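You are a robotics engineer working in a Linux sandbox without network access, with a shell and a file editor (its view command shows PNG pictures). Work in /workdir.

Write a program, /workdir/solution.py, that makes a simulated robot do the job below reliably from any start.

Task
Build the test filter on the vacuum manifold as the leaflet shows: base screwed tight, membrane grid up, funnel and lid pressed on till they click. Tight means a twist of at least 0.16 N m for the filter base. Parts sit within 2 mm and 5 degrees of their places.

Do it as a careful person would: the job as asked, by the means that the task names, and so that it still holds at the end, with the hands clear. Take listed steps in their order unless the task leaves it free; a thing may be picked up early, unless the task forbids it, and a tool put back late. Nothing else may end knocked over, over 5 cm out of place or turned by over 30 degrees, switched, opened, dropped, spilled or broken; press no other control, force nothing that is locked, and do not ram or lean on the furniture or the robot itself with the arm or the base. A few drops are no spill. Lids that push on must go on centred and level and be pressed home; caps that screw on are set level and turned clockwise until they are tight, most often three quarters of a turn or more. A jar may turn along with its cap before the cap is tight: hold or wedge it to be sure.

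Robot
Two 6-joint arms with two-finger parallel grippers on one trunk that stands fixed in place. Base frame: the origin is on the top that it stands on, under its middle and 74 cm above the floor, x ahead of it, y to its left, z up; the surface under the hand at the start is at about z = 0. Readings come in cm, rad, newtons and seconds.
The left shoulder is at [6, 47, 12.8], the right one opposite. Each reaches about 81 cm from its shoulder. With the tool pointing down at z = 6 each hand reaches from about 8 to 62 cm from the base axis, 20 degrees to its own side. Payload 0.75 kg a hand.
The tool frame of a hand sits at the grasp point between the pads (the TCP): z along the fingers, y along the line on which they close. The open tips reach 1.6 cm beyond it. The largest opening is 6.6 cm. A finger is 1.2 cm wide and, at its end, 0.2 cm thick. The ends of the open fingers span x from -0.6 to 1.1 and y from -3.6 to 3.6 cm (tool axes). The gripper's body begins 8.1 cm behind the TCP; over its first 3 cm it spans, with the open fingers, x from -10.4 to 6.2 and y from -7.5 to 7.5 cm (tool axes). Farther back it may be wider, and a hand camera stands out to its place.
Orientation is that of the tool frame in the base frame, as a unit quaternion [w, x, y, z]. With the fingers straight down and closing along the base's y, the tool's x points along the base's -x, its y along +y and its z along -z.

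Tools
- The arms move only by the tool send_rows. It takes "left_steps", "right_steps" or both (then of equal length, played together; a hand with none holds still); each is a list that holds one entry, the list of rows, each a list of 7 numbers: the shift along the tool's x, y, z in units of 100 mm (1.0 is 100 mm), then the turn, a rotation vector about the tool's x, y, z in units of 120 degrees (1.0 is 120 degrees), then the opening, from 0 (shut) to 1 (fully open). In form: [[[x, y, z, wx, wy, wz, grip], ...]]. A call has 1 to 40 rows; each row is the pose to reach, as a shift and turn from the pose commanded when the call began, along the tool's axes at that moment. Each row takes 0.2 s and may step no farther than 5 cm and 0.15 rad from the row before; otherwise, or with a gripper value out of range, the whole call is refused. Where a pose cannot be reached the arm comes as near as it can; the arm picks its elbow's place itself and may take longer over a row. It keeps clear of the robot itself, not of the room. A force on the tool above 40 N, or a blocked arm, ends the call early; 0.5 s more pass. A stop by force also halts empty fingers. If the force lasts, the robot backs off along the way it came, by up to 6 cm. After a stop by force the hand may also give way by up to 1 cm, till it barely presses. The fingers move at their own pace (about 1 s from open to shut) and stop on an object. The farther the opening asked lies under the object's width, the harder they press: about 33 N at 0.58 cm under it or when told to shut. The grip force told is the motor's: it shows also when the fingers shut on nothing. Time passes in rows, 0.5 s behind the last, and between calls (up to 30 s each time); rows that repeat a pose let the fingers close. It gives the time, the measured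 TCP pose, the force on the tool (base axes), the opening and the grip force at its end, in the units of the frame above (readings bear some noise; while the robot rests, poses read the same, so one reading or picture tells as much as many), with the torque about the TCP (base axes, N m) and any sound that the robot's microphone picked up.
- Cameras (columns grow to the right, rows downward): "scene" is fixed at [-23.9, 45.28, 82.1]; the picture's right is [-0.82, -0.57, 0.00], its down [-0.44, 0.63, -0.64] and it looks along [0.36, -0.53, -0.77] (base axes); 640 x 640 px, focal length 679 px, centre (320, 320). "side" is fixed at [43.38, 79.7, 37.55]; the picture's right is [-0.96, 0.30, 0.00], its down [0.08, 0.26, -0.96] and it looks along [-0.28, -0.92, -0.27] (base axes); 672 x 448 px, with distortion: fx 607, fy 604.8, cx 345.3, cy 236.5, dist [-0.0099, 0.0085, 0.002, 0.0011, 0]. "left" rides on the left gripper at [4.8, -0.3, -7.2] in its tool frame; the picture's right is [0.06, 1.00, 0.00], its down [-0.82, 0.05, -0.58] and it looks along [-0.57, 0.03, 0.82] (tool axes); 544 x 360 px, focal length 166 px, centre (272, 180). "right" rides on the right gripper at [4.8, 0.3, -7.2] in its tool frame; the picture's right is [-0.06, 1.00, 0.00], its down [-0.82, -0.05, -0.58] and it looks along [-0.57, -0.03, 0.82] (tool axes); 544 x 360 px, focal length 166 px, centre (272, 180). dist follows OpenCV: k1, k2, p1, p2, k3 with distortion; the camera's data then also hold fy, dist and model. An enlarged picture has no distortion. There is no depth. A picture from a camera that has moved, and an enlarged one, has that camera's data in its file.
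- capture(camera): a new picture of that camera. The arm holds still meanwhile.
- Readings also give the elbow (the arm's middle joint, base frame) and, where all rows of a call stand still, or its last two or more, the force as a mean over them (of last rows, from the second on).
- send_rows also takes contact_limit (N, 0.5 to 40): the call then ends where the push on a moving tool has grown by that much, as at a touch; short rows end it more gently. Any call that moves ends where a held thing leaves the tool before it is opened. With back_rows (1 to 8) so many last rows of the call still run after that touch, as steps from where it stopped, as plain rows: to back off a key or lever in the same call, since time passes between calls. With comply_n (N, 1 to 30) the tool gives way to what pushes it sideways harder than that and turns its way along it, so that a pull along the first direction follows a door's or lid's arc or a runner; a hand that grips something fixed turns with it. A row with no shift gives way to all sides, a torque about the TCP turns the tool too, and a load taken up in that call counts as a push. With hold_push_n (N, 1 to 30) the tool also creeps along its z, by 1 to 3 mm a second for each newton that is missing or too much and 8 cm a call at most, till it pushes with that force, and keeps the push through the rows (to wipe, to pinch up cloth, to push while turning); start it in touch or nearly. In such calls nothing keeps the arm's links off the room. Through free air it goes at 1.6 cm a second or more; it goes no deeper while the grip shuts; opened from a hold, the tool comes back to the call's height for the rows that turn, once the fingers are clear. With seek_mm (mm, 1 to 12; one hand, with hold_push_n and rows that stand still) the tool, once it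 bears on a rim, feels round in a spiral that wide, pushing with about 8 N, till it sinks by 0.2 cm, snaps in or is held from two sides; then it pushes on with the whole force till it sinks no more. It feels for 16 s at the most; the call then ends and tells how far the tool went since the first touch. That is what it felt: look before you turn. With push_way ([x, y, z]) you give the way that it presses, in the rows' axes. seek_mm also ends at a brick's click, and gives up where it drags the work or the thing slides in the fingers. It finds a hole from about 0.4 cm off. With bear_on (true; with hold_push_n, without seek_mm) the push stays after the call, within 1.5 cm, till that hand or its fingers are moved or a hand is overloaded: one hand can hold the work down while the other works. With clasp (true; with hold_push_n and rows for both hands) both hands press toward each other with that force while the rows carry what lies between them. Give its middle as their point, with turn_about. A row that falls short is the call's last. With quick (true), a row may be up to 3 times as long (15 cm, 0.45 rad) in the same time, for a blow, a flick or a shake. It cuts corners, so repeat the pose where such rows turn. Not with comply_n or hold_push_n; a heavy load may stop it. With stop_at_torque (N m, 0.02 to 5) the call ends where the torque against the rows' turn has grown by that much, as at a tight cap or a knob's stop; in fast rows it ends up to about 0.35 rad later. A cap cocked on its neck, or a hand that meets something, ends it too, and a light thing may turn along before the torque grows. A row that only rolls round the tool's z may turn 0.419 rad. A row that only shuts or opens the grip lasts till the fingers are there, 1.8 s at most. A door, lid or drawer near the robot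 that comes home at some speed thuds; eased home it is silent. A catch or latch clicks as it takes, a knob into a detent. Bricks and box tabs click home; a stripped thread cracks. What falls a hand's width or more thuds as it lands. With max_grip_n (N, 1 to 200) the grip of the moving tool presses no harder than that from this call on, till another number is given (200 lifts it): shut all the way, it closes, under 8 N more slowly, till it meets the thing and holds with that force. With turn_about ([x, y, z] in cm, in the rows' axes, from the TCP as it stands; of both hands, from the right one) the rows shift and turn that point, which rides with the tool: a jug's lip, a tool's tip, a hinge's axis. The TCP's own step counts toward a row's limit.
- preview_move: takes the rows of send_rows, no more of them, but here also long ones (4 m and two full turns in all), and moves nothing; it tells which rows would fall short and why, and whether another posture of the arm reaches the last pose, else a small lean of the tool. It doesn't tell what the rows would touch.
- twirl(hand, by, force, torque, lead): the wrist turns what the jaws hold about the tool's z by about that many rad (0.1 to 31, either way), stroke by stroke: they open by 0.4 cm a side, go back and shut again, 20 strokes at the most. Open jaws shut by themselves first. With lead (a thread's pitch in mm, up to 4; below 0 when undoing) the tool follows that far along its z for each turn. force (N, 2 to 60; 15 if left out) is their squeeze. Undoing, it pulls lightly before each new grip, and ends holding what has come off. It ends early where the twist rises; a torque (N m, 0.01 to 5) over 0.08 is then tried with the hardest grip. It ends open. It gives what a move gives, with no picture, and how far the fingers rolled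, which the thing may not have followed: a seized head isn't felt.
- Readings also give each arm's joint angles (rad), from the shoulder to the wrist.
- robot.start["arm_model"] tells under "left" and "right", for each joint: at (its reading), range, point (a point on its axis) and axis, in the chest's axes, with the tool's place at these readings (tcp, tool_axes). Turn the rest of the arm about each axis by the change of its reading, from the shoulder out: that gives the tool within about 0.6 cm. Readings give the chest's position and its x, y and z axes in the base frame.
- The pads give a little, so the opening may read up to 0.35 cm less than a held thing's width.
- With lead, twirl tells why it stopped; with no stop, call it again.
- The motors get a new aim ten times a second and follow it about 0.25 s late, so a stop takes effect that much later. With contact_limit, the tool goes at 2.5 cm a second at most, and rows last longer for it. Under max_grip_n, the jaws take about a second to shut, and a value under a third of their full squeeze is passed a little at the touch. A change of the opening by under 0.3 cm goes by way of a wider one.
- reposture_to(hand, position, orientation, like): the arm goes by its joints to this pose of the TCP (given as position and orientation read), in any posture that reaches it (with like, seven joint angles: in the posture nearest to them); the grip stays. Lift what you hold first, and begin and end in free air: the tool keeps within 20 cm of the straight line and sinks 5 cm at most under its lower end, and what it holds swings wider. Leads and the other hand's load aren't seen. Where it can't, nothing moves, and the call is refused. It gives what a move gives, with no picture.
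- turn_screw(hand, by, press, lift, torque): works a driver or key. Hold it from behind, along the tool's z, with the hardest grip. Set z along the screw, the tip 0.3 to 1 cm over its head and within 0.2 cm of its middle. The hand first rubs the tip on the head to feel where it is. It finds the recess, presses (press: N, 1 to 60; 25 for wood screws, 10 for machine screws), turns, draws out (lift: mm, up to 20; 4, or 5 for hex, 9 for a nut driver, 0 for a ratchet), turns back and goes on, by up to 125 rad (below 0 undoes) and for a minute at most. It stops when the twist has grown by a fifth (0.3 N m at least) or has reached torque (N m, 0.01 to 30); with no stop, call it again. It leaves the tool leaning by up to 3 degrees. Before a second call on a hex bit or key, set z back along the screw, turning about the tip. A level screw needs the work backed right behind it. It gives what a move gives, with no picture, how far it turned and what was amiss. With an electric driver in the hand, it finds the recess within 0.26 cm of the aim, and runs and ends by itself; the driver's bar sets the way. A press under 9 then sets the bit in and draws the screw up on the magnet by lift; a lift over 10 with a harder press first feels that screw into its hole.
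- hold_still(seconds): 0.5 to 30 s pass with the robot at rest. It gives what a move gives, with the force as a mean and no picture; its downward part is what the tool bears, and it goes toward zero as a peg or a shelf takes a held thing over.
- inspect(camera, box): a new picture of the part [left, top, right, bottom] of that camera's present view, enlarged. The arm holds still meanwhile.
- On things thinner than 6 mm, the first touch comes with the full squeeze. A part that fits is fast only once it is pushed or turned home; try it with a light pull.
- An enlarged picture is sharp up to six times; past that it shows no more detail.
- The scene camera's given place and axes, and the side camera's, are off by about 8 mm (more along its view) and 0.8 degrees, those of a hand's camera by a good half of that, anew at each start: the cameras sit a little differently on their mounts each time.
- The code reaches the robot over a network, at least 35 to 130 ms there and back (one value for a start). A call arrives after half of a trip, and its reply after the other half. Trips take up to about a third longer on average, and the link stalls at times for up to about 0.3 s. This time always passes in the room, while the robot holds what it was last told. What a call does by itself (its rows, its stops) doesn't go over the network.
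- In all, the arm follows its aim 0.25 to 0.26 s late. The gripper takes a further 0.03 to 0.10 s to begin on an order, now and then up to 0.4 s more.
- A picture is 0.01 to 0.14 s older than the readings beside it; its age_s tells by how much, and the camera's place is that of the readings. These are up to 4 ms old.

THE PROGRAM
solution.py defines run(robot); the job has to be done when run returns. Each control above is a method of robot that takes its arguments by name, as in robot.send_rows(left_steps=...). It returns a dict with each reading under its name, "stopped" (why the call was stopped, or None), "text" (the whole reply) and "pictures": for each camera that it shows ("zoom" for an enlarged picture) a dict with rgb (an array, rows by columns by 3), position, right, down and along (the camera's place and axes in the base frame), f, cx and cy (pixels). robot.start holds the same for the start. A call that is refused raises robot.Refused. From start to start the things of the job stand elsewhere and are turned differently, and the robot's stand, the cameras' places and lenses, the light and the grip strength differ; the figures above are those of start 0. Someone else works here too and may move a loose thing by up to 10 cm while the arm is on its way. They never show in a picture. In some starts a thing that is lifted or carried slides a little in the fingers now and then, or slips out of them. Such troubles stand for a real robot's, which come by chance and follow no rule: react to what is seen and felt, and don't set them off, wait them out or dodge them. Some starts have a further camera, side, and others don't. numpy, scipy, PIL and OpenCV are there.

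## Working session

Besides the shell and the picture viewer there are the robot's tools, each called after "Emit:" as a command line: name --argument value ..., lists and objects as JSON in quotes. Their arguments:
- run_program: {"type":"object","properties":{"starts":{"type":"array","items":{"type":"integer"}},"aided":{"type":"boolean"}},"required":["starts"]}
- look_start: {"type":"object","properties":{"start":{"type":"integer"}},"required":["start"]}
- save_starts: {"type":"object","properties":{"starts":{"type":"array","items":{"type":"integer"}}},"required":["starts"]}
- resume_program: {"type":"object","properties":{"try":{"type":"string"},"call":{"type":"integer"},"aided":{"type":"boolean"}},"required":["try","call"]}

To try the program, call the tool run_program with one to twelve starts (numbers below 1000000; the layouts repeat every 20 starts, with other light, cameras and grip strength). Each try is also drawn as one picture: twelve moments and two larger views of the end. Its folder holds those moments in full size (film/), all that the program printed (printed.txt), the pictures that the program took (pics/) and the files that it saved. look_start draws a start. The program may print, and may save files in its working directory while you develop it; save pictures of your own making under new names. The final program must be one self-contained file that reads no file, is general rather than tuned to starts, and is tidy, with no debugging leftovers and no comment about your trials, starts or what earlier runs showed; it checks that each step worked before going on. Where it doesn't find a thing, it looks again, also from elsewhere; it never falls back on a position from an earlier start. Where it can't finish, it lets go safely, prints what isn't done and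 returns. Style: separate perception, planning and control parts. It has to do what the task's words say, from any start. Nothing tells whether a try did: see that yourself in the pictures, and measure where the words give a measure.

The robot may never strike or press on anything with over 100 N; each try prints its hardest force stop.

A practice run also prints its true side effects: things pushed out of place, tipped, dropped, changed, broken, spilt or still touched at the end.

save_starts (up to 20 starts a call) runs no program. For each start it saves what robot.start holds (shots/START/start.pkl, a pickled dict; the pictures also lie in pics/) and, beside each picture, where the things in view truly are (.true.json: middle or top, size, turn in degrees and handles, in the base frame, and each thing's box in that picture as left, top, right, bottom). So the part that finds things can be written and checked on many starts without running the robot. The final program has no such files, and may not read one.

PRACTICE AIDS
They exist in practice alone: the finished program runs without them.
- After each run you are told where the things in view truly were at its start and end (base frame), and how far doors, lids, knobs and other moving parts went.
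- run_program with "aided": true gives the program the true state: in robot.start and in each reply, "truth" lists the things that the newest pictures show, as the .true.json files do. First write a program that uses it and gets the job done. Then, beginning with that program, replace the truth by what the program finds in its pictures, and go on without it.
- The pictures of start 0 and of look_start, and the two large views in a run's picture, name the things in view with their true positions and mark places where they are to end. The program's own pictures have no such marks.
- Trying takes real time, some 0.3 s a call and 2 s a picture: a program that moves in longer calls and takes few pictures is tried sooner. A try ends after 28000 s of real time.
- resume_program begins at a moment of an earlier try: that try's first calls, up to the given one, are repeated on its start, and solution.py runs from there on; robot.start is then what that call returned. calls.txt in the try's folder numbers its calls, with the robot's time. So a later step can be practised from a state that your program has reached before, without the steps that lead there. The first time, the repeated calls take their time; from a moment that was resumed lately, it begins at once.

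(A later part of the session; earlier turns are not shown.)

Emit:
run_program --starts '[188,189,190,191,192,193,194,195,196,197,198,199]' --aided true

```text
start 188: the program ran to its end; ended at 827 s after 905 calls; force stops 0; side effects: none; picture: runs/039_start188/film.png
truly, at the start (base frame, cm): support disc middle [7.1, -10.0, 0.5], turned 51.0 degrees; membrane ring middle [18.5, -21.1, 0.5], turned 75.0 degrees; filter base middle [29.5, -31.5, 1.8], turned -149.0 degrees; filter funnel middle [21.9, 22.3, 3.8], turned 18.0 degrees; vented lid middle [9.5, 14.9, 1.3], turned -28.0 degrees; leaflet middle [39.1, 2.0, 13.3], turned -88.0 degrees
truly, at the end (base frame, cm): support disc middle [18.0, -5.0, 11.2], turned -124.0 degrees; membrane ring middle [18.0, -5.0, 11.6], turned 13.0 degrees; filter base middle [18.0, -5.0, 9.3], turned 180.0 degrees; filter funnel middle [18.0, -5.0, 14.5], turned 46.0 degrees; vented lid middle [18.0, -5.0, 18.8], turned -131.0 degrees
The filter is built.

start 189: the program ran to its end; ended at 777 s after 881 calls; force stops 0; side effects: none; picture: runs/039_start189/film.png
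truly, at the start (base frame, cm): support disc middle [9.4, -5.5, 0.5], turned -36.0 degrees; membrane ring middle [10.2, -17.2, 0.5], turned 62.0 degrees; filter base middle [2.4, -29.6, 1.8], turned -68.0 degrees; filter funnel middle [16.0, 29.9, 3.8], turned 58.0 degrees; vented lid middle [9.9, 5.3, 1.3], turned -101.0 degrees; leaflet middle [42.8, -15.9, 13.3], turned -90.0 degrees
truly, at the end (base frame, cm): support disc middle [18.1, -5.0, 11.2], turned 39.0 degrees; membrane ring middle [18.0, -5.0, 11.6], turned 55.0 degrees; filter base middle [18.0, -5.0, 9.3], turned -166.0 degrees; filter funnel middle [18.0, -5.0, 14.5], turned -35.0 degrees; vented lid middle [18.0, -5.0, 18.8], turned 142.0 degrees; leaflet middle [42.8, -15.9, 13.3], turned -90.0 degrees
The filter is built.

start 190: the program ran to its end; ended at 857 s after 937 calls; force stops 0; side effects: none; picture: runs/039_start190/film.png
truly, at the start (base frame, cm): support disc middle [33.7, 19.5, 0.5], turned -33.0 degrees; membrane ring middle [9.7, -0.1, 0.5], turned 153.0 degrees; filter base middle [3.1, -20.1, 1.8], turned 33.0 degrees; filter funnel middle [20.9, 19.4, 3.8], turned -125.0 degrees; vented lid middle [10.7, 18.4, 1.3], turned 45.0 degrees; leaflet middle [38.5, -11.5, 13.3], turned -104.0 degrees
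truly, at the end (base frame, cm): support disc middle [18.0, -5.0, 11.2], turned -100.0 degrees; membrane ring middle [18.0, -5.1, 11.6], turned 144.0 degrees; filter base middle [18.0, -5.0, 9.3], turned -56.0 degrees; filter funnel middle [18.0, -5.0, 14.5], turned 121.0 degrees; vented lid middle [18.0, -5.0, 18.8], turned -61.0 degrees; leaflet middle [38.5, -11.5, 13.3], turned -104.0 degrees
support disc: it is not seen clearly
The filter is built.

start 191: the program ran to its end; ended at 720 s after 793 calls; force stops 0; side effects: none; picture: runs/039_start191/film.png
truly, at the start (base frame, cm): support disc middle [2.9, 24.9, 0.5], turned -144.0 degrees; membrane ring middle [15.5, -18.4, 0.5], turned -47.0 degrees; filter base middle [33.1, -4.1, 1.8], turned 162.0 degrees; filter funnel middle [3.4, 12.0, 3.8], turned 160.0 degrees; vented lid middle [17.8, 36.9, 1.3], turned 104.0 degrees; leaflet middle [50.1, 8.3, 13.3], turned -88.0 degrees
truly, at the end (base frame, cm): support disc middle [18.0, 5.0, 11.2], turned -43.0 degrees; membrane ring middle [18.0, 5.0, 11.6], turned 8.0 degrees; filter base middle [18.0, 5.0, 9.3], turned -21.0 degrees; filter funnel middle [18.0, 5.0, 14.5], turned -131.0 degrees; vented lid middle [18.0, 5.0, 18.8], turned 151.0 degrees
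filter base: it is not seen clearly
The filter is built.

start 192: the program ran to its end; ended at 711 s after 808 calls; force stops 0; side effects: none; picture: runs/039_start192/film.png
truly, at the start (base frame, cm): support disc middle [31.0, 9.1, 0.5], turned 149.0 degrees; membrane ring middle [25.3, 23.0, 0.5], turned -76.0 degrees; filter base middle [22.5, 13.5, 1.8], turned 134.0 degrees; filter funnel middle [16.4, -8.6, 3.8], turned 64.0 degrees; vented lid middle [14.3, -21.5, 1.3], turned -28.0 degrees
truly, at the end (base frame, cm): support disc middle [12.0, 4.9, 11.2], turned -154.0 degrees; membrane ring middle [12.0, 5.0, 11.6], turned -14.0 degrees; filter base middle [12.0, 5.0, 9.3], turned 163.0 degrees; filter funnel middle [12.0, 5.0, 14.5], turned 95.0 degrees; vented lid middle [12.0, 5.0, 18.8], turned 32.0 degrees
The filter is built.

start 193: the program ran to its end; ended at 600 s after 623 calls; force stops 0; side effects: none; picture: runs/039_start193/film.png
truly, at the start (base frame, cm): support disc middle [7.8, 7.1, 0.5], turned 143.0 degrees; membrane ring middle [28.8, 4.2, 0.5], turned -121.0 degrees; filter base middle [14.0, -9.1, 1.8], turned -40.0 degrees; filter funnel middle [26.6, 22.9, 3.8], turned -30.0 degrees; vented lid middle [19.3, 41.7, 1.3], turned -4.0 degrees
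truly, at the end (base frame, cm): support disc middle [18.0, 5.0, 11.2], turned -38.0 degrees; membrane ring middle [18.0, 5.0, 11.6], turned -74.0 degrees; filter base middle [18.0, 5.0, 9.3], turned 80.0 degrees; filter funnel middle [18.0, 5.0, 14.5], turned 19.0 degrees; vented lid middle [18.0, 5.0, 18.8], turned 16.0 degrees
The filter is built.

start 194: the program ran to its end; ended at 677 s after 792 calls; force stops 0; side effects: none; picture: runs/039_start194/film.png
truly, at the start (base frame, cm): support disc middle [10.3, 6.3, 0.5], turned 103.0 degrees; membrane ring middle [18.9, -41.1, 0.5], turned -3.0 degrees; filter base middle [25.1, -23.9, 1.8], turned -106.0 degrees; filter funnel middle [11.9, 24.0, 3.8], turned -71.0 degrees; vented lid middle [22.7, 10.4, 1.3], turned -148.0 degrees; leaflet middle [46.3, -11.5, 13.3], turned -87.0 degrees
truly, at the end (base frame, cm): support disc middle [18.0, -5.0, 11.2], turned 108.0 degrees; membrane ring middle [18.0, -5.0, 11.6], turned 171.0 degrees; filter base middle [18.0, -5.0, 9.3], turned 165.0 degrees; filter funnel middle [18.0, -5.0, 14.5], turned -105.0 degrees; vented lid middle [18.0, -5.0, 18.8], turned 105.0 degrees; leaflet middle [46.3, -11.5, 13.3], turned -87.0 degrees
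filter base: it is not seen clearly
The filter is built.

start 195: the program ran to its end; ended at 777 s after 859 calls; force stops 0; side effects: none; picture: runs/039_start195/film.png
truly, at the start (base frame, cm): support disc middle [19.9, 12.5, 0.5], turned 85.0 degrees; membrane ring middle [9.0, -8.5, 0.5], turned -27.0 degrees; filter base middle [17.2, -22.3, 1.8], turned 120.0 degrees; filter funnel middle [0.5, 29.7, 3.8], turned -40.0 degrees; vented lid middle [8.9, 12.8, 1.3], turned -94.0 degrees; leaflet middle [43.3, 6.9, 13.3], turned -79.0 degrees
truly, at the end (base frame, cm): support disc middle [17.9, -5.0, 11.2], turned 143.0 degrees; membrane ring middle [18.0, -5.0, 11.6], turned -12.0 degrees; filter base middle [18.0, -5.0, 9.3], turned 50.0 degrees; filter funnel middle [18.0, -5.0, 14.5], turned -129.0 degrees; vented lid middle [18.0, -5.0, 18.8], turned -156.0 degrees
support disc: it is not seen clearly
The filter is built.

start 196: the program ran to its end; ended at 727 s after 832 calls; force stops 0; side effects: none; picture: runs/039_start196/film.png
truly, at the start (base frame, cm): support disc middle [28.0, 10.9, 0.5], turned 34.0 degrees; membrane ring middle [18.6, -24.2, 0.5], turned 106.0 degrees; filter base middle [26.9, -33.6, 1.8], turned 145.0 degrees; filter funnel middle [7.0, -11.0, 3.8], turned -91.0 degrees; vented lid middle [11.2, 9.9, 1.3], turned 48.0 degrees; leaflet middle [43.9, -14.9, 13.3], turned -87.0 degrees
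truly, at the end (base frame, cm): support disc middle [18.0, -5.0, 11.2], turned 10.0 degrees; membrane ring middle [18.0, -4.9, 11.6], turned 41.0 degrees; filter base middle [18.0, -5.0, 9.3], turned 84.0 degrees; filter funnel middle [18.0, -5.0, 14.5], turned 178.0 degrees; vented lid middle [18.0, -5.0, 18.8], turned -73.0 degrees; leaflet middle [43.9, -14.9, 13.3], turned -87.0 degrees
filter base: it is not where it was seen
The filter is built.

start 197: the program ran to its end; ended at 599 s after 683 calls; force stops 0; side effects: none; picture: runs/039_start197/film.png
truly, at the start (base frame, cm): support disc middle [26.0, 5.1, 0.5], turned -139.0 degrees; membrane ring middle [24.0, 13.5, 0.5], turned -40.0 degrees; filter base middle [4.7, 12.4, 1.8], turned 89.0 degrees; filter funnel middle [20.2, -19.2, 3.8], turned -136.0 degrees; vented lid middle [20.2, -8.8, 1.3], turned 90.0 degrees
truly, at the end (base frame, cm): support disc middle [12.0, 5.0, 11.2], turned -87.0 degrees; membrane ring middle [12.0, 5.0, 11.6], turned 25.0 degrees; filter base middle [12.0, 5.0, 9.3], turned 130.0 degrees; filter funnel middle [12.0, 5.0, 14.5], turned -62.0 degrees; vented lid middle [12.0, 5.0, 18.8], turned 167.0 degrees
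The filter is built.

start 198: the program ran to its end; ended at 789 s after 839 calls; force stops 0; side effects: none; picture: runs/039_start198/film.png
truly, at the start (base frame, cm): support disc middle [9.2, -0.7, 0.5], turned 115.0 degrees; membrane ring middle [14.6, -35.0, 0.5], turned -112.0 degrees; filter base middle [2.3, -14.4, 1.8], turned -175.0 degrees; filter funnel middle [13.9, 19.0, 3.8], turned -79.0 degrees; vented lid middle [35.7, 28.7, 1.3], turned -179.0 degrees; leaflet middle [36.4, -1.8, 13.3], turned -99.0 degrees
truly, at the end (base frame, cm): support disc middle [18.0, -5.0, 11.2], turned -96.0 degrees; membrane ring middle [17.9, -5.0, 11.6], turned -169.0 degrees; filter base middle [18.0, -5.0, 9.3], turned 122.0 degrees; filter funnel middle [18.0, -5.0, 14.5], turned -169.0 degrees; vented lid middle [18.0, -5.0, 18.8], turned 125.0 degrees
The filter is built.

start 199: the program ran to its end; ended at 804 s after 887 calls; force stops 0; side effects: none; picture: runs/039_start199/film.png
truly, at the start (base frame, cm): support disc middle [5.0, -14.6, 0.5], turned 107.0 degrees; membrane ring middle [24.3, 10.7, 0.5], turned -101.0 degrees; filter base middle [15.3, 12.8, 1.8], turned -94.0 degrees; filter funnel middle [23.4, -4.0, 3.8], turned 62.0 degrees; vented lid middle [30.6, -34.7, 1.3], turned 159.0 degrees
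truly, at the end (base frame, cm): support disc middle [12.0, -5.0, 11.2], turned 46.0 degrees; membrane ring middle [12.0, -5.0, 11.6], turned 177.0 degrees; filter base middle [12.0, -5.0, 9.3], turned 159.0 degrees; filter funnel middle [12.0, -5.0, 14.5], turned 8.0 degrees; vented lid middle [12.0, -5.0, 18.8], turned 136.0 degrees
The filter is built.
```

```bash
cd /workdir; ls; cat mk.sh; wc -l src/*.py; ls runs | tail -3
```

```text
__pycache__
build.sh
bundle.py
core.py
dev.py
ed.py
exp1.py
exp10.py
exp11.py
exp2.py
exp3.py
exp4.py
exp5.py
exp6.py
exp7.py
exp8.py
exp9.py
hooks.py
hough.py
lg
lib.py
log.txt
mk.sh
mont.py
pics
runs
shots
solution.py
src
start0
t_any.py
t_axis.py
t_bias.py
t_cal.py
t_circ.py
t_coarse.py
t_col.py
t_easel.py
t_easel2.py
t_err.py
t_eval.py
t_fall.py
t_fing.py
t_jnt.py
t_lay.py
t_lying.py
t_nip.py
t_parts.py
t_pic.py
t_plate.py
t_plot.py
t_relay.py
t_relay2.py
t_rims.py
t_search.py
t_stack.py
t_stack2.py
t_stack3.py
t_stack4.py
t_truth.py
tmp
#!/bin/bash
cd /workdir; cat src/[a-y]_*.py > core.py; cat core.py "$@" > solution.py; python3 -m py_compile solution.py
  100 src/a_base.py
   73 src/b_shapes.py
  183 src/c_view.py
  252 src/d_fit.py
  254 src/e_plan.py
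  215 src/f_arm.py
  487 src/g_job.py
 1564 total
039_start197
039_start198
039_start199
```

```bash
cd /workdir; cat src/a_base.py src/b_shapes.py src/c_view.py src/d_fit.py
```

```text
"""Builds the test filter on the vacuum manifold.

The parts are found in the scene camera, then measured, held and guided with the hand
cameras: the outlines of the known shapes are fitted to enlarged pictures, so that the held
part and its seat are both known in the frame of the fingers, whatever the arm's own errors.

Lengths are in cm and angles in rad. A pose is a 4 x 4 matrix.
"""
import re
from dataclasses import dataclass, replace
from itertools import product

import cv2
import numpy as np
from scipy.ndimage import gaussian_filter1d, maximum_filter
from scipy.spatial.transform import Rotation

# ======================================================================================
# Geometry
# ======================================================================================

UP = np.array([0.0, 0.0, 1.0])
FINGERS_DOWN = np.diag([-1.0, 1.0, -1.0])


def make_pose(position=(0, 0, 0), rotation=np.eye(3)):
    pose = np.eye(4)
    pose[:3, :3], pose[:3, 3] = rotation, position
    return pose


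def inverse(pose):
    return make_pose(-pose[:3, :3].T @ pose[:3, 3], pose[:3, :3].T)


def apply(pose, points):
    return np.asarray(points) @ pose[:3, :3].T + pose[:3, 3]


def turn(vector):
    return Rotation.from_rotvec(vector).as_matrix()


def turn_vector(rotation):
    return Rotation.from_matrix(rotation).as_rotvec()


def turn_between(a, b):
    """The smallest rotation vector that takes the unit vector a to b."""
    normal = np.cross(a, b)
    size = np.linalg.norm(normal)
    return normal * np.arctan2(size, a @ b) / max(size, 1e-12)


def offset(start, end):
    """The shift and the rotation vector from one pose to another."""
    return np.r_[end[:3, 3] - start[:3, 3], turn_vector(end[:3, :3] @ start[:3, :3].T)]


def upright(position, yaw=0.0):
    return make_pose(position, turn(UP * yaw))


def pointing_down(position, yaw):
    return make_pose(position, turn(UP * yaw) @ FINGERS_DOWN)


def levelled(pose, height):
    """Where a thing stands upright on the bench that seems to lean, as seen by a hand at that height.

    An arm misreads its tilt, so all that it sees is turned about the hand.
    """
    return upright((pose[:3, 3] + pose[:3, 2] * (height - pose[2, 3])) * (1, 1, 0), yaw_of(pose))


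def yaw_of(pose):
    """The heading of a thing that stands upright or of a tool that points down."""
    return np.arctan2(-pose[0, 1], pose[1, 1])


def aside(pose, other):
    """How far apart two poses are, seen from above."""
    return np.hypot(*(pose[:2, 3] - other[:2, 3]))


def tilt_of(pose):
    """How far a thing is tipped from upright."""
    return np.arccos(np.clip(pose[2, 2], -1, 1))


def lean(pose):
    """How far the tool leans from pointing down."""
    return np.pi - tilt_of(pose)


def ramp(values, low, high):
    """0 at low, 1 at high, and level beyond both."""
    return np.clip((values - low) / (high - low), 0.0, 1.0)


# ======================================================================================
# The things of the job
# ======================================================================================


@dataclass(frozen=True)
class Rim:
    """A circular edge of a round part, and how it shows in a picture."""
    radius: float
    height: float
    side: str          # the stretch that shows: "near", "far", or all of it from "under" the part
    channel: str       # the colour channel that steps across it
    inside: int        # +1 where that channel is higher inside the circle, else -1
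    outline: bool = False


@dataclass(frozen=True)
class Part:
    name: str
    colour: str
    radius: float
    band: tuple        # the heights between which the part is that wide
    height: float
    grip: tuple        # its width where it is gripped, and the height of the fingertips there
    seat: float        # the height of its foot above the bench, once it is in place
    entry: float       # how far it sinks to there from where it first can touch
    lead: float        # how much of that way it is led, before it is let go or pushed
    rims: tuple        # what shows of it from above
    drums: tuple = ()  # its shape from any side, as cylinders: radius, from, to, colour channel
    marks: tuple = ()  # rims that tell its ends apart from the side or from below
    lies: tuple = ()   # the tilts, in degrees, at which it comes to rest when it has fallen over


BASE = Part("filter base", "orange", 2.88, (2.1, 3.2), 3.6, (5.7, 1.05), 7.5, 1.45, 0.45, (
    Rim(2.91, 3.15, "far", "orange", 1, True), Rim(2.9, 2.14, "near", "orange", 1, True),
    Rim(2.46, 3.57, "far", "orange", 1, True), Rim(2.44, 3.6, "near", "light", 1),
    Rim(2.125, 3.43, "far", "light", -1)),
    ((1.8, 0.0, 2.14, "orange"), (2.9, 2.14, 3.15, "orange"), (2.46, 3.15, 3.57, "orange")),
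    (Rim(0.95, 0.0, "under", "light", 1),), (65, 180))
DISC = Part("support disc", "steel", 2.1, (0.1, 0.9), 1.0, (4.2, 0.48), 10.72, 0.4, 0.25, (
    Rim(2.09, 0.9, "far", "dull", 1, True), Rim(2.09, 0.9, "near", "plain", 1, True)))
RING = Part("membrane ring", "green", 2.44, (0.0, 1.0), 1.0, (4.9, 0.3), 11.1, 0.65, 0.45, (
    Rim(2.425, 1.0, "far", "green", 1, True), Rim(2.425, 0.0, "near", "green", 1, True),
    Rim(2.13, 1.0, "near", "green", -1), Rim(2.13, 0.88, "far", "light", 1)))
FUNNEL = Part("filter funnel", "clear", 2.87, (0.0, 7.5), 7.5, (5.7, 4.4), 10.7, 1.4, 0.45, (
    Rim(2.89, 7.45, "far", "cool", 1, True), Rim(2.875, 1.3, "near", "cool", 1, True),
    Rim(2.16, 1.5, "far", "light", -1), Rim(2.555, 1.8, "far", "light", 1)),
    ((2.87, 0.0, 1.3, "grey"), (2.88, 1.3, 7.45, "cool")), (Rim(2.875, 1.3, "near", "cool", 1),), (90, 180))
LID = Part("vented lid", "blue", 2.95, (0.7, 1.05), 2.6, (1.8, 1.55), 17.55, 0.7, 0.3, (
    Rim(2.9, 1.0, "far", "blue", 1, True), Rim(2.9, 0.7, "near", "blue", 1, True),
    Rim(0.9, 2.45, "far", "blue", -1), Rim(0.9, 1.1, "near", "blue", -1)))
PARTS = (BASE, DISC, RING, FUNNEL, LID)
CAPPED = replace(LID, grip=(FUNNEL.grip[0], FUNNEL.seat + FUNNEL.grip[1] - LID.seat))   # held by the funnel under it

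PLATE = np.array([8.44, 4.96, 0.8])     # the manifold's plate: half length, half width, top
NIPPLE = 9.0                            # the top of its nipple
TAB = np.array([10.75, 1.2, 0.2])       # the lugs at its ends
EASEL = np.array([9.65, 21.0, 26.5])    # the leaflet's easel: half depth, half width, top


# One finger in the tool frame, with y counted from its pad: the corners of its tip's outline
# as the hand camera sees it, and its whole body.
FINGERTIP = np.array([(1.24, 0.86, -0.9), (0.62, 0.14, 1.6), (0.62, 0, 1.6), (-0.38, 0, 1.6), (-0.78, 0, -0.9)])
FINGER = np.vstack([FINGERTIP, [(2.25, 1.9, -4.5), (-1.75, 0, -4.5), (1.95, 0, -4.5), (-1.75, 1.9, -4.5)]])

OPENING = 6.6                           # of the open fingers
TIP = 1.6                               # how far they reach beyond the TCP


def stack_top(built):
    return built[-1].seat + built[-1].height if built else NIPPLE


# ======================================================================================
# Perception: pictures and colours
# ======================================================================================


def log_colours(rgb):
    """Per pixel: log(red / green), log(blue / green) and log(green)."""
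    logs = np.log(cv2.GaussianBlur(rgb.astype(np.float32), (0, 0), 0.7) + 4.0)
    return np.dstack([logs[..., 0] - logs[..., 1], logs[..., 2] - logs[..., 1], logs[..., 1]])


def bench_colour(rgb):
    """The pale green of the bench in a picture; other colours are judged against it."""
    colours = log_colours(rgb).reshape(-1, 3)
    red, blue, light = colours.T
    usable = (abs(red - blue) < 0.3) & (light > 3.9) & (red + blue > -0.45)
    greenest = np.percentile((red + blue)[usable], 4)
    return np.median(colours[usable & (red + blue < greenest + 0.06)], axis=0)


def camera_pose(picture):
    axes = np.column_stack([picture["right"], picture["down"], picture["along"]])
    return make_pose(picture["position"], Rotation.from_matrix(axes).as_matrix())


def zoom_box(pixels, size):
    """The smallest box of the picture's own shape that holds these pixels."""
    low, high = np.clip([pixels.min(0), pixels.max(0)], 0, size)
    half = size * max(*((high - low) / size), 1 / 6) / 2
    middle = np.clip((low + high) / 2, half, size - half)
    return [int(round(edge)) for edge in (*(middle - half), *(middle + half))]


class View:
    """A picture, the pose of its camera, and the colour maps drawn from it."""

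    def __init__(self, picture, bench, camera=None):
        self.rgb = picture["rgb"]
        self.camera = camera_pose(picture) if camera is None else camera
        self.focal = picture["f"]
        self.centre = np.array([picture["cx"], picture["cy"]]) - 0.5
        self.size = np.array(self.rgb.shape[1::-1])
        red, blue, light = np.moveaxis(log_colours(self.rgb) - bench.astype(np.float32), 2, 0)
        grey, warm = red + blue, red - blue
        bench_pixels = (abs(grey) < 0.05) & (abs(warm) < 0.1) & (light > -0.8)
        if bench_pixels.mean() > 0.05:
            light = light - np.median(light[bench_pixels])
        lit = ramp(light, -1.05, -0.8)
        # Edge channels, scaled so that a clean edge is a step of about 1. Of several, any may show the edge.
        greyness, warmth = np.clip(grey, -0.1, 0.3) / 0.2, np.clip(warm, 0.05, 0.8) / 0.6
        self.channels = {
            "light": [np.exp(light) / 0.3], "dark": [np.clip(-light, 0.2, 1.4) / 0.8],
            "grey": [greyness], "cool": [np.clip(-warm, -0.025, 0.14) / 0.07],
            "green": [np.clip(-red, -0.1, 0.45) / 0.3], "orange": [warmth],
            "blue": [np.clip(-warm, 0, 0.9) / 0.7], "plain": [greyness, -warmth],
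            "dull": [greyness, -warmth, -np.clip(light, -1, 0.3) / 0.5]}
        # Classes, from 0 to 1.
        self.classes = {
            "bench": ramp(abs(grey), 0.1, 0.05) * ramp(abs(warm), 0.2, 0.12) * ramp(light, -1.4, -1.1),
            "orange": ramp(warm, 0.25, 0.45), "blue": ramp(red, -0.05, -0.15) * ramp(blue, 0.2, 0.35),
            "green": ramp(grey, -0.12, -0.3), "lit": lit,
            "steel": ramp(grey, 0.1, 0.16) * ramp(abs(warm), 0.13, 0.08) * lit,
            "clear": ramp(grey, 0.04, 0.08) * ramp(grey, 0.24, 0.18) * ramp(warm, 0.02, -0.02)
            * ramp(warm, -0.2, -0.14) * lit,
            "paper": ramp(grey, 0.1, 0.15) * ramp(warm, 0.05, 0.1) * ramp(warm, 0.35, 0.25) * lit}

    def project(self, points):
        local = apply(inverse(self.camera), points)
        return self.centre + self.focal * local[..., :2] / np.maximum(local[..., 2:], 1e-3)

    def lift(self, pixel, height):
        """The point at that height which a pixel shows."""
        ray = self.camera[:3, :3] @ np.r_[(pixel - self.centre) / self.focal, 1.0]
        return self.camera[:3, 3] + ray * (height - self.camera[2, 3]) / ray[2]

    def shows(self, pixels, margin=0):
        return np.all((pixels >= margin) & (pixels <= self.size - 1 - margin), axis=-1)

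    @staticmethod
    def sample(image, pixels, outside=0.0):
        flat = np.clip(pixels, -1e4, 1e4).reshape(-1, 2).astype(np.float32)
        padded = np.pad(flat, ((0, -len(flat) % 1024), (0, 0))).reshape(-1, 1024, 2)
        values = cv2.remap(image.astype(np.float32), padded, None, cv2.INTER_LINEAR, borderValue=outside)
        return values.ravel()[:len(flat)].reshape(pixels.shape[:-1])

    def share(self, name, points, outside=0.0):
        """How far each of these points of the room shows the named class."""
        return self.sample(self.classes[name], self.project(points), outside)


# ======================================================================================
# Perception: searching the bench
# ======================================================================================


def grid(low, high, step):
    xs, ys = (np.arange(a, b + 1e-6, step) for a, b in zip(low, high))
    return np.stack([*np.meshgrid(xs, ys, indexing="ij"), np.zeros((len(xs), len(ys)))], axis=-1)


def silhouette(part, spots, eye, grow):
    """Points along the outline that the part has from the eye at each spot, grown outward."""
    toward = eye - spots
    heading = np.arctan2(toward[..., 1], toward[..., 0])[..., None]
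    reach = np.linalg.norm(toward[..., :2], axis=-1, keepdims=True)
    near = np.arccos(np.minimum(part.radius / np.maximum(reach, 1e-3), 1.0))
    around = np.linspace(-np.pi, np.pi, 20, endpoint=False) + 0 * heading
    heights = np.where(abs(around) < near, *part.band)
    if part is FUNNEL:
        flank = np.tile(np.linspace(*part.band, 6)[1:-1], 2) + 0 * heading
        around = np.concatenate([around, near * np.repeat([-1, 1], 4)], axis=-1)
        heights = np.concatenate([heights, flank], axis=-1)
    radius = part.radius + grow
    offsets = [radius * np.cos(heading + around), radius * np.sin(heading + around), heights]
    return spots[..., None, :] + np.stack(offsets, axis=-1)


def rate_spots(view, part, spots):
    """How much each spot looks like the part's place: its colour within, the bench around."""
    eye = view.camera[:3, 3]
    inset = {RING: 0.2, FUNNEL: 0.5}.get(part, 0.35)
    edge = view.share(part.colour, silhouette(part, spots, eye, -inset))
    around = view.share("bench", silhouette(part, spots, eye, 0.55))
    core = silhouette(part, spots, eye, -1.1)
    filling = 1 - view.share("bench", core) if part is RING else view.share(part.colour, core)
    return (edge * around).mean(-1) * (0.3 + 0.7 * edge.mean(-1)) * filling.mean(-1)


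def search_part(view, part, spots, free, floor):
    """The free spots of a grid where the part may be, the likeliest first."""
    scores = np.zeros(free.shape)
    scores[free] = rate_spots(view, part, spots[free])
    found = (scores == maximum_filter(scores, 13)) & (scores > floor)
    return spots[found][np.argsort(-scores[found])]


def rectangle(half_length, half_width, height, count):
    along, across = np.linspace(-1, 1, 2 * count), np.linspace(-1, 1, count)
    points = [(half_length * a, half_width * s, height) for a in along for s in (-1, 1)]
    return np.array(points + [(half_length * s, half_width * a, height) for a in across for s in (-1, 1)])


def search_shape(score, low, high, yaws, step):
    """The best (score, pose) of an upright shape over a region: a coarse pass, then a fine one."""
    for _ in range(2):
        spots = grid(low, high, step)
        scores = np.array([score(lambda points: spots[..., None, :] + points @ turn(UP * yaw).T)
                           for yaw in yaws])
        k, i, j = np.unravel_index(scores.argmax(), scores.shape)
        best = scores.max(), upright(spots[i, j], yaws[k])
        low, high = spots[i, j, :2] - 1.5 * step, spots[i, j, :2] + 1.5 * step
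        yaws, step = yaws[k] + np.linspace(-1, 1, 9) * (yaws[1] - yaws[0]), step / 4
    return best


def search_manifold(view):
    inner = rectangle(PLATE[0] - 0.7, PLATE[1] - 0.7, PLATE[2], 6)
    outer = rectangle(PLATE[0] + 0.9, PLATE[1] + 0.9, PLATE[2] / 2, 6)

    def score(placed):
        steel = view.share("steel", placed(inner))
        return (steel * view.share("bench", placed(outer))).mean(-1) * steel.mean(-1)
    return search_shape(score, (6, -20), (32, 20), np.radians(np.arange(0, 180, 6)), 0.8)[1]


def search_easel(views):
    """The easel's pose; its x axis points from the foot of the leaflet toward its back."""
    def face(rises, sides):
        return np.array([(EASEL[0] * (1.9 * r - 1), EASEL[1] * s, EASEL[2] * r) for r in rises for s in sides])
    inner = face((0.04, 0.3, 0.6, 0.93), np.linspace(-0.95, 0.95, 7))
    before = np.array([(-EASEL[0] - 1.2, EASEL[1] * s, 0) for s in np.linspace(-1, 1, 9)])
    outer = np.vstack([before, face((0.02, 0.1, 0.5, 0.9), (-1.07, 1.07)), face([1.08], np.linspace(-1, 1, 5))])

    def leaflet(points):        # what an arm hides counts neither for it nor against it
        return sum(view.share("paper", points) - view.share("bench", points) for view in views).mean(-1)

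    def score(placed):
        return leaflet(placed(inner)) - leaflet(placed(outer))
    yaws = np.radians(np.arange(-30, 31, 5))
    return max(search_shape(score, (25, -40), (65, 40), yaws, 1.5),
               search_shape(score, (-45, -40), (-5, 40), yaws + np.pi, 1.5), key=lambda found: found[0])[1]


# ======================================================================================
# Perception: fitting known shapes to a picture
# ======================================================================================


@dataclass
class Contour:
    """Points of an edge, in an order that has the inside on the left as the camera sees it."""
    points: np.ndarray
    tangents: np.ndarray
    channel: str
    inside: int
    outline: bool = True


@dataclass
class Fit:
    pose: np.ndarray
    support: float     # the share of the edge points in sight that the picture bears out
    count: int         # how many these are


def line(start, end, channel, count):
    start, end = np.array(start, float), np.array(end, float)
    direction = (end - start) / np.linalg.norm(end - start)
    return Contour(np.linspace(start, end, count), np.tile(direction, (count, 1)), channel, 1)


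def rim_contours(rims, eye):
    """The stretches of these rims that the eye sees, and the flanks if the first rim is above the last."""
    heading, contours = np.arctan2(eye[1], eye[0]), []

    def grazing(rim):
        return np.arccos(min(rim.radius / max(np.hypot(eye[0], eye[1]), 1e-3), 1.0))

    def points_of(rim, angles):
        return np.column_stack([rim.radius * np.cos(heading + angles), rim.radius * np.sin(heading + angles),
                                np.full(len(angles), rim.height)])

    for rim in rims:
        around = np.linspace(-np.pi, np.pi, int(24 + 24 * rim.radius), endpoint=False)
        near = abs(around) < grazing(rim)
        seen = {"near": near, "far": ~near, "under": np.full(len(near), eye[2] < -0.5 * np.hypot(*eye[:2]))}[rim.side]
        points = points_of(rim, around)
        for other in rims:
            if rim.outline and other.outline and other is not rim:
                crossing = eye + (points - eye) * (other.height - eye[2]) / (rim.height - eye[2])
                seen &= np.hypot(crossing[:, 0], crossing[:, 1]) > other.radius - 0.01
        if seen.any():
            tangents = np.cross(UP, points) / rim.radius
            contours.append(Contour(points[seen], tangents[seen], rim.channel, rim.inside, rim.outline))
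    if rims[0].height - rims[-1].height > 0.5 and grazing(rims[0]) > 0.3:
        for side in (1, -1):
            ends = [points_of(rim, np.array([side * grazing(rim)]))[0] for rim in rims[1::-1]]
            contours.append(line(*ends[::side], rims[0].channel, 2 + int(3 * (rims[0].height - rims[1].height))))
    return contours


def passes_by(eye, points, drum):
    """Whether the lines of sight to these points miss a cylinder."""
    radius, low, high, _ = drum
    rays = points - eye
    ends = np.sort((np.array([[low], [high]]) - eye[2]) / (rays[:, 2] + 1e-9), axis=0)
    nearest = np.clip(-(rays[:, :2] @ eye[:2]) / (rays[:, :2] ** 2).sum(1), *ends)
    return np.linalg.norm(eye[:2] + nearest[:, None] * rays[:, :2], axis=1) > radius + 0.02


def solid_contours(part, eye):
    """The outline of a part from any side, and those of its marks that face the eye."""
    contours = []
    for drum in part.drums:
        radius, low, high, channel = drum
        rims = [Rim(radius, z, "far" if way * (eye[2] - z) > 0 else "near", channel, 1 if eye[2] > z else -1)
                for z, way in ((high, 1), (low, -1))]
        for contour in rim_contours(rims, eye):
            free = np.all([passes_by(eye, contour.points, other) for other in part.drums if other is not drum], axis=0)
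            if free.any():
                contours.append(Contour(contour.points[free], contour.tangents[free], channel, contour.inside))
    marks = part.marks + tuple(rim for rim in part.rims if not rim.outline and eye[2] > np.hypot(*eye[:2]))
    return contours + [replace(contour, outline=mark in part.marks) for mark in marks
                       for contour in rim_contours([mark], eye)]


def plate_contours():
    (length, width, top), contours = PLATE, []
    for side in (1, -1):
        mirror = np.array([side, side, 1])
        for start, end, count in (((length - 0.4, width), (0.4 - length, width), 50),
                                  ((length, 0.4 - width), (length, -TAB[1] - 0.5), 14),
                                  ((length, TAB[1] + 0.5), (length, width - 0.4), 14)):
            contours.append(line(mirror * (*start, top), mirror * (*end, top), "grey", count))
    return contours


def stack_contours(built, eye):
    """The outline of the highest fixed part on the manifold, in the manifold's frame."""
    part = FUNNEL if FUNNEL in built else BASE
    return rim_contours([replace(rim, height=rim.height + part.seat) for rim in part.rims if rim.outline], eye)


def project_contour(view, contour, pose):
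    """A contour's points, their pixels, and its directions along and inward in the picture."""
    points = apply(pose, contour.points)
    pixels = view.project(points)
    along = view.project(points + 0.01 * contour.tangents @ pose[:3, :3].T) - pixels
    along /= np.maximum(np.linalg.norm(along, axis=1, keepdims=True), 1e-9)
    return points, pixels, along, along[:, ::-1] * (1, -1)


def find_edges(view, contour, pose, reach, hidden):
    """Looks across a contour for its edge. Gives points, normals, edge pixels, strengths, in sight."""
    points, pixels, along, normals = project_contour(view, contour, pose)
    steps = np.arange(-np.ceil(reach) - 4, np.ceil(reach) + 5)
    across = pixels[:, None] + steps[:, None] * normals[:, None]
    lanes = across + np.array([-2, 0, 2])[:, None, None, None] * along[:, None]
    profiles = [view.sample(channel, lanes).mean(0) for channel in view.channels[contour.channel]]
    slope = np.max(4.5 * contour.inside * gaussian_filter1d(profiles, 1.2, axis=2, order=1), axis=0)
    free = view.shows(across, 4) & (view.sample(hidden, across) < 0.5)
    crest = (slope >= np.roll(slope, 1, 1)) & (slope > np.roll(slope, -1, 1)) & (abs(steps) <= reach + 0.5)
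    merit = np.minimum(slope, 0.9 + 0.1 * slope) * crest * free * np.exp(-0.5 * (steps / reach) ** 2)
    best, each = np.clip(merit.argmax(1), 1, len(steps) - 2), np.arange(len(points))
    before, at, after = (slope[each, best + k] for k in (-1, 0, 1))
    found = steps[best] + np.clip(0.5 * (before - after) / np.minimum(before - 2 * at + after, -1e-6), -1, 1)
    strength = ramp(at, 0.15, 0.5) * (merit.max(1) > 0)
    return points, normals, pixels + found[:, None] * normals, strength, free[:, len(steps) // 2]


def slide_shape(view, contours, pose, search, slack, hidden):
    """Shifts a pose sideways, by up to search (px), to where its outline fits best."""
    steps = np.arange(-search, search + 1, slack / 2)
    shifts = np.stack(np.meshgrid(steps, steps), axis=-1).reshape(-1, 1, 2)
    score, middles = 0.0, []
    for contour in contours:
        points, pixels, _, normals = (x[::2] for x in project_contour(view, contour, pose))
        within, without = pixels + shifts + slack * normals, pixels + shifts - slack * normals
        step = np.max([contour.inside * (view.sample(channel, within) - view.sample(channel, without))
                       for channel in view.channels[contour.channel]], axis=0)
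        blind = np.maximum(view.sample(hidden, within, 1.0), view.sample(hidden, without, 1.0))
        score = score + np.where(blind > 0.5, 0.3, np.clip(step, -0.3, 0.8)).sum(1)
        middles.append(points)
    middle = np.vstack(middles).mean(0)
    moved = view.lift(view.project(middle) + shifts[np.argmax(score), 0], middle[2])
    return make_pose(moved - middle) @ pose


def fit_shape(view, shape, guess, shift, tilt, search, hidden=None):
    """Fits a shape's pose to the picture.

    shape(eye) gives the contours seen from an eye in the shape's frame. The pose may leave the
    guess by about shift and tilt. The outline is also sought as far as search to each side of
    the guess, and lower and higher.
    """
    hidden = np.zeros(view.rgb.shape[:2], np.float32) if hidden is None else hidden
    outline = [c for c in shape(apply(inverse(guess), view.camera[:3, 3])) if c.outline]
    depth = apply(inverse(view.camera) @ guess, np.vstack([c.points for c in outline]))[:, 2].mean()
    per_cm = view.focal / max(depth, 3.0)
    best = refine_shape(view, shape, guess, shift, tilt, per_cm, hidden)
    for rise in (0, -0.5, 0.5, -1.0, 1.0, -1.6, 1.6):
        if best.support < 0.9:
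            start = make_pose(UP * rise) @ guess
            start = slide_shape(view, outline, start, search * per_cm, max(0.2 * per_cm, 2.0), hidden)
            fit = refine_shape(view, shape, start, shift, tilt, per_cm, hidden)
            best = fit if fit.support > best.support + 0.03 else best
    return best


def refine_shape(view, shape, guess, shift, tilt, per_cm, hidden):
    """Draws the contours to the nearest edges, from a good guess."""
    pose = guess
    prior = np.diag(1 / np.r_[shift * np.ones(3), tilt * np.ones(3)] ** 2)
    for pixels in np.geomspace(max(0.3 * per_cm, 4.0), 2.5, 6):
        contours = [c for c in shape(apply(inverse(pose), view.camera[:3, 3])) if c.outline or pixels < 7]
        found = [find_edges(view, c, pose, pixels, hidden) for c in contours]
        points, normals, edges, strength, in_sight = (np.concatenate(x) for x in zip(*found))
        local = apply(inverse(pose), points)
        for scale in pixels * np.array([1.0, 0.6, 0.35, 0.25]):
            points = apply(pose, local)
            here = view.project(points)
            errors = ((edges - here) * normals).sum(1)
            slopes = np.column_stack([((view.project(points + 1e-3 * axis) - here) * normals).sum(1) * 1e3
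                                      for axis in np.eye(3)])
            jacobian = np.hstack([slopes, np.cross(points - pose[:3, 3], slopes)])
            trust = strength / (1 + (errors / scale) ** 2) ** 2 / (3 * scale) ** 2
            step = np.linalg.solve(jacobian.T @ (jacobian * trust[:, None]) + prior,
                                   jacobian.T @ (trust * errors) - prior @ offset(guess, pose))
            pose = make_pose(pose[:3, 3] + step[:3], turn(step[3:]) @ pose[:3, :3])
    good = in_sight & (strength > 0.2) & (abs(errors) < 1.5)
    return Fit(pose, good.sum() / max(in_sight.sum(), 1), int(good.sum()))


def fit_any_way_up(view, part, spot, hidden):
    """Fits a part that stands or lies at about that spot, whichever way bears out the most edges."""
    per_cm, fits = view.focal / apply(inverse(view.camera), spot)[2], []
    for tilt in (0,) + part.lies:
        for yaw in np.radians(np.arange(0, 360 if tilt % 180 else 1, 15)):
            guess = upright(spot, yaw) @ lying(part, np.radians(tilt))
            outline = [c for c in solid_contours(part, apply(inverse(guess), view.camera[:3, 3])) if c.outline]
            for search in (3.5, 0.5):
                slack = max(0.1 * (search + 1) * per_cm, 2.0)
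                guess = slide_shape(view, outline, guess, search * per_cm, slack, hidden)
            fits.append(refine_shape(view, lambda eye: solid_contours(part, eye), guess, 0.7, 0.1, per_cm, hidden))
    return max(fits, key=lambda fit: fit.support * fit.count)


def finger_contours(opening):
    """The outline of the fingertips, in the tool frame."""
    contours = []
    for side in (1, -1):
        corners = (FINGERTIP + (0, opening / 2, 0)) * (1, side, 1)
        for first, count in ((0, 16), (2, 12), (3, 20)):
            start, end = corners[first:first + 2][::side]
            contours.append(line(0.92 * start + 0.08 * end, 0.08 * start + 0.92 * end, "dark", count))
    return contours


def finger_bodies(opening):
    return [(FINGER + (0, opening / 2, 0)) * (1, side, 1) for side in (1, -1)]


def round_body(circles):
    around = np.linspace(0, 2 * np.pi, 24, endpoint=False)
    return np.array([(r * np.cos(a), r * np.sin(a), z) for r, z in circles for a in around])


def part_body(part, margin=0.0):
    circles = [(part.radius, z) for z in part.band] + [(rim.radius, rim.height) for rim in part.rims]
    return round_body([(r + margin, z) for r, z in circles + [(0.6 * part.radius, 0.0)]])


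def lying(part, tilt):
    """The pose of a part that rests on the bench with its middle over the origin, tipped toward x."""
    pose = make_pose(rotation=turn((0, tilt, 0))) @ make_pose(-UP * part.height / 2)
    return make_pose(-UP * apply(pose, part_body(part))[:, 2].min()) @ pose


def manifold_bodies(built):
    """The pipe with its hose barb, and the nipple or the parts built on it."""
    pipe = [(x, 1.7 * np.cos(a), 4 + 1.7 * np.sin(a)) for x in (-7, 7) for a in np.arange(8) * np.pi / 4]
    top = stack_top(built)
    stack = round_body([(1.5, 5), (1.5, 7.8)] + ([(3.0, 10), (3.0, top)] if built else [(1.0, top)]))
    return [np.array(pipe + [(-10, 0, 4), (10, 0, 4)]), stack]


def cover(view, bodies, margin=5):
    """The pixels that these convex bodies hide."""
    mask = np.zeros(view.rgb.shape[:2], np.uint8)
    for body in bodies:
        cv2.fillConvexPoly(mask, cv2.convexHull(np.clip(view.project(body), -2e4, 2e4).astype(np.int32)), 1)
    return cv2.dilate(mask, np.ones((2 * margin + 1,) * 2, np.uint8)).astype(np.float32)
```

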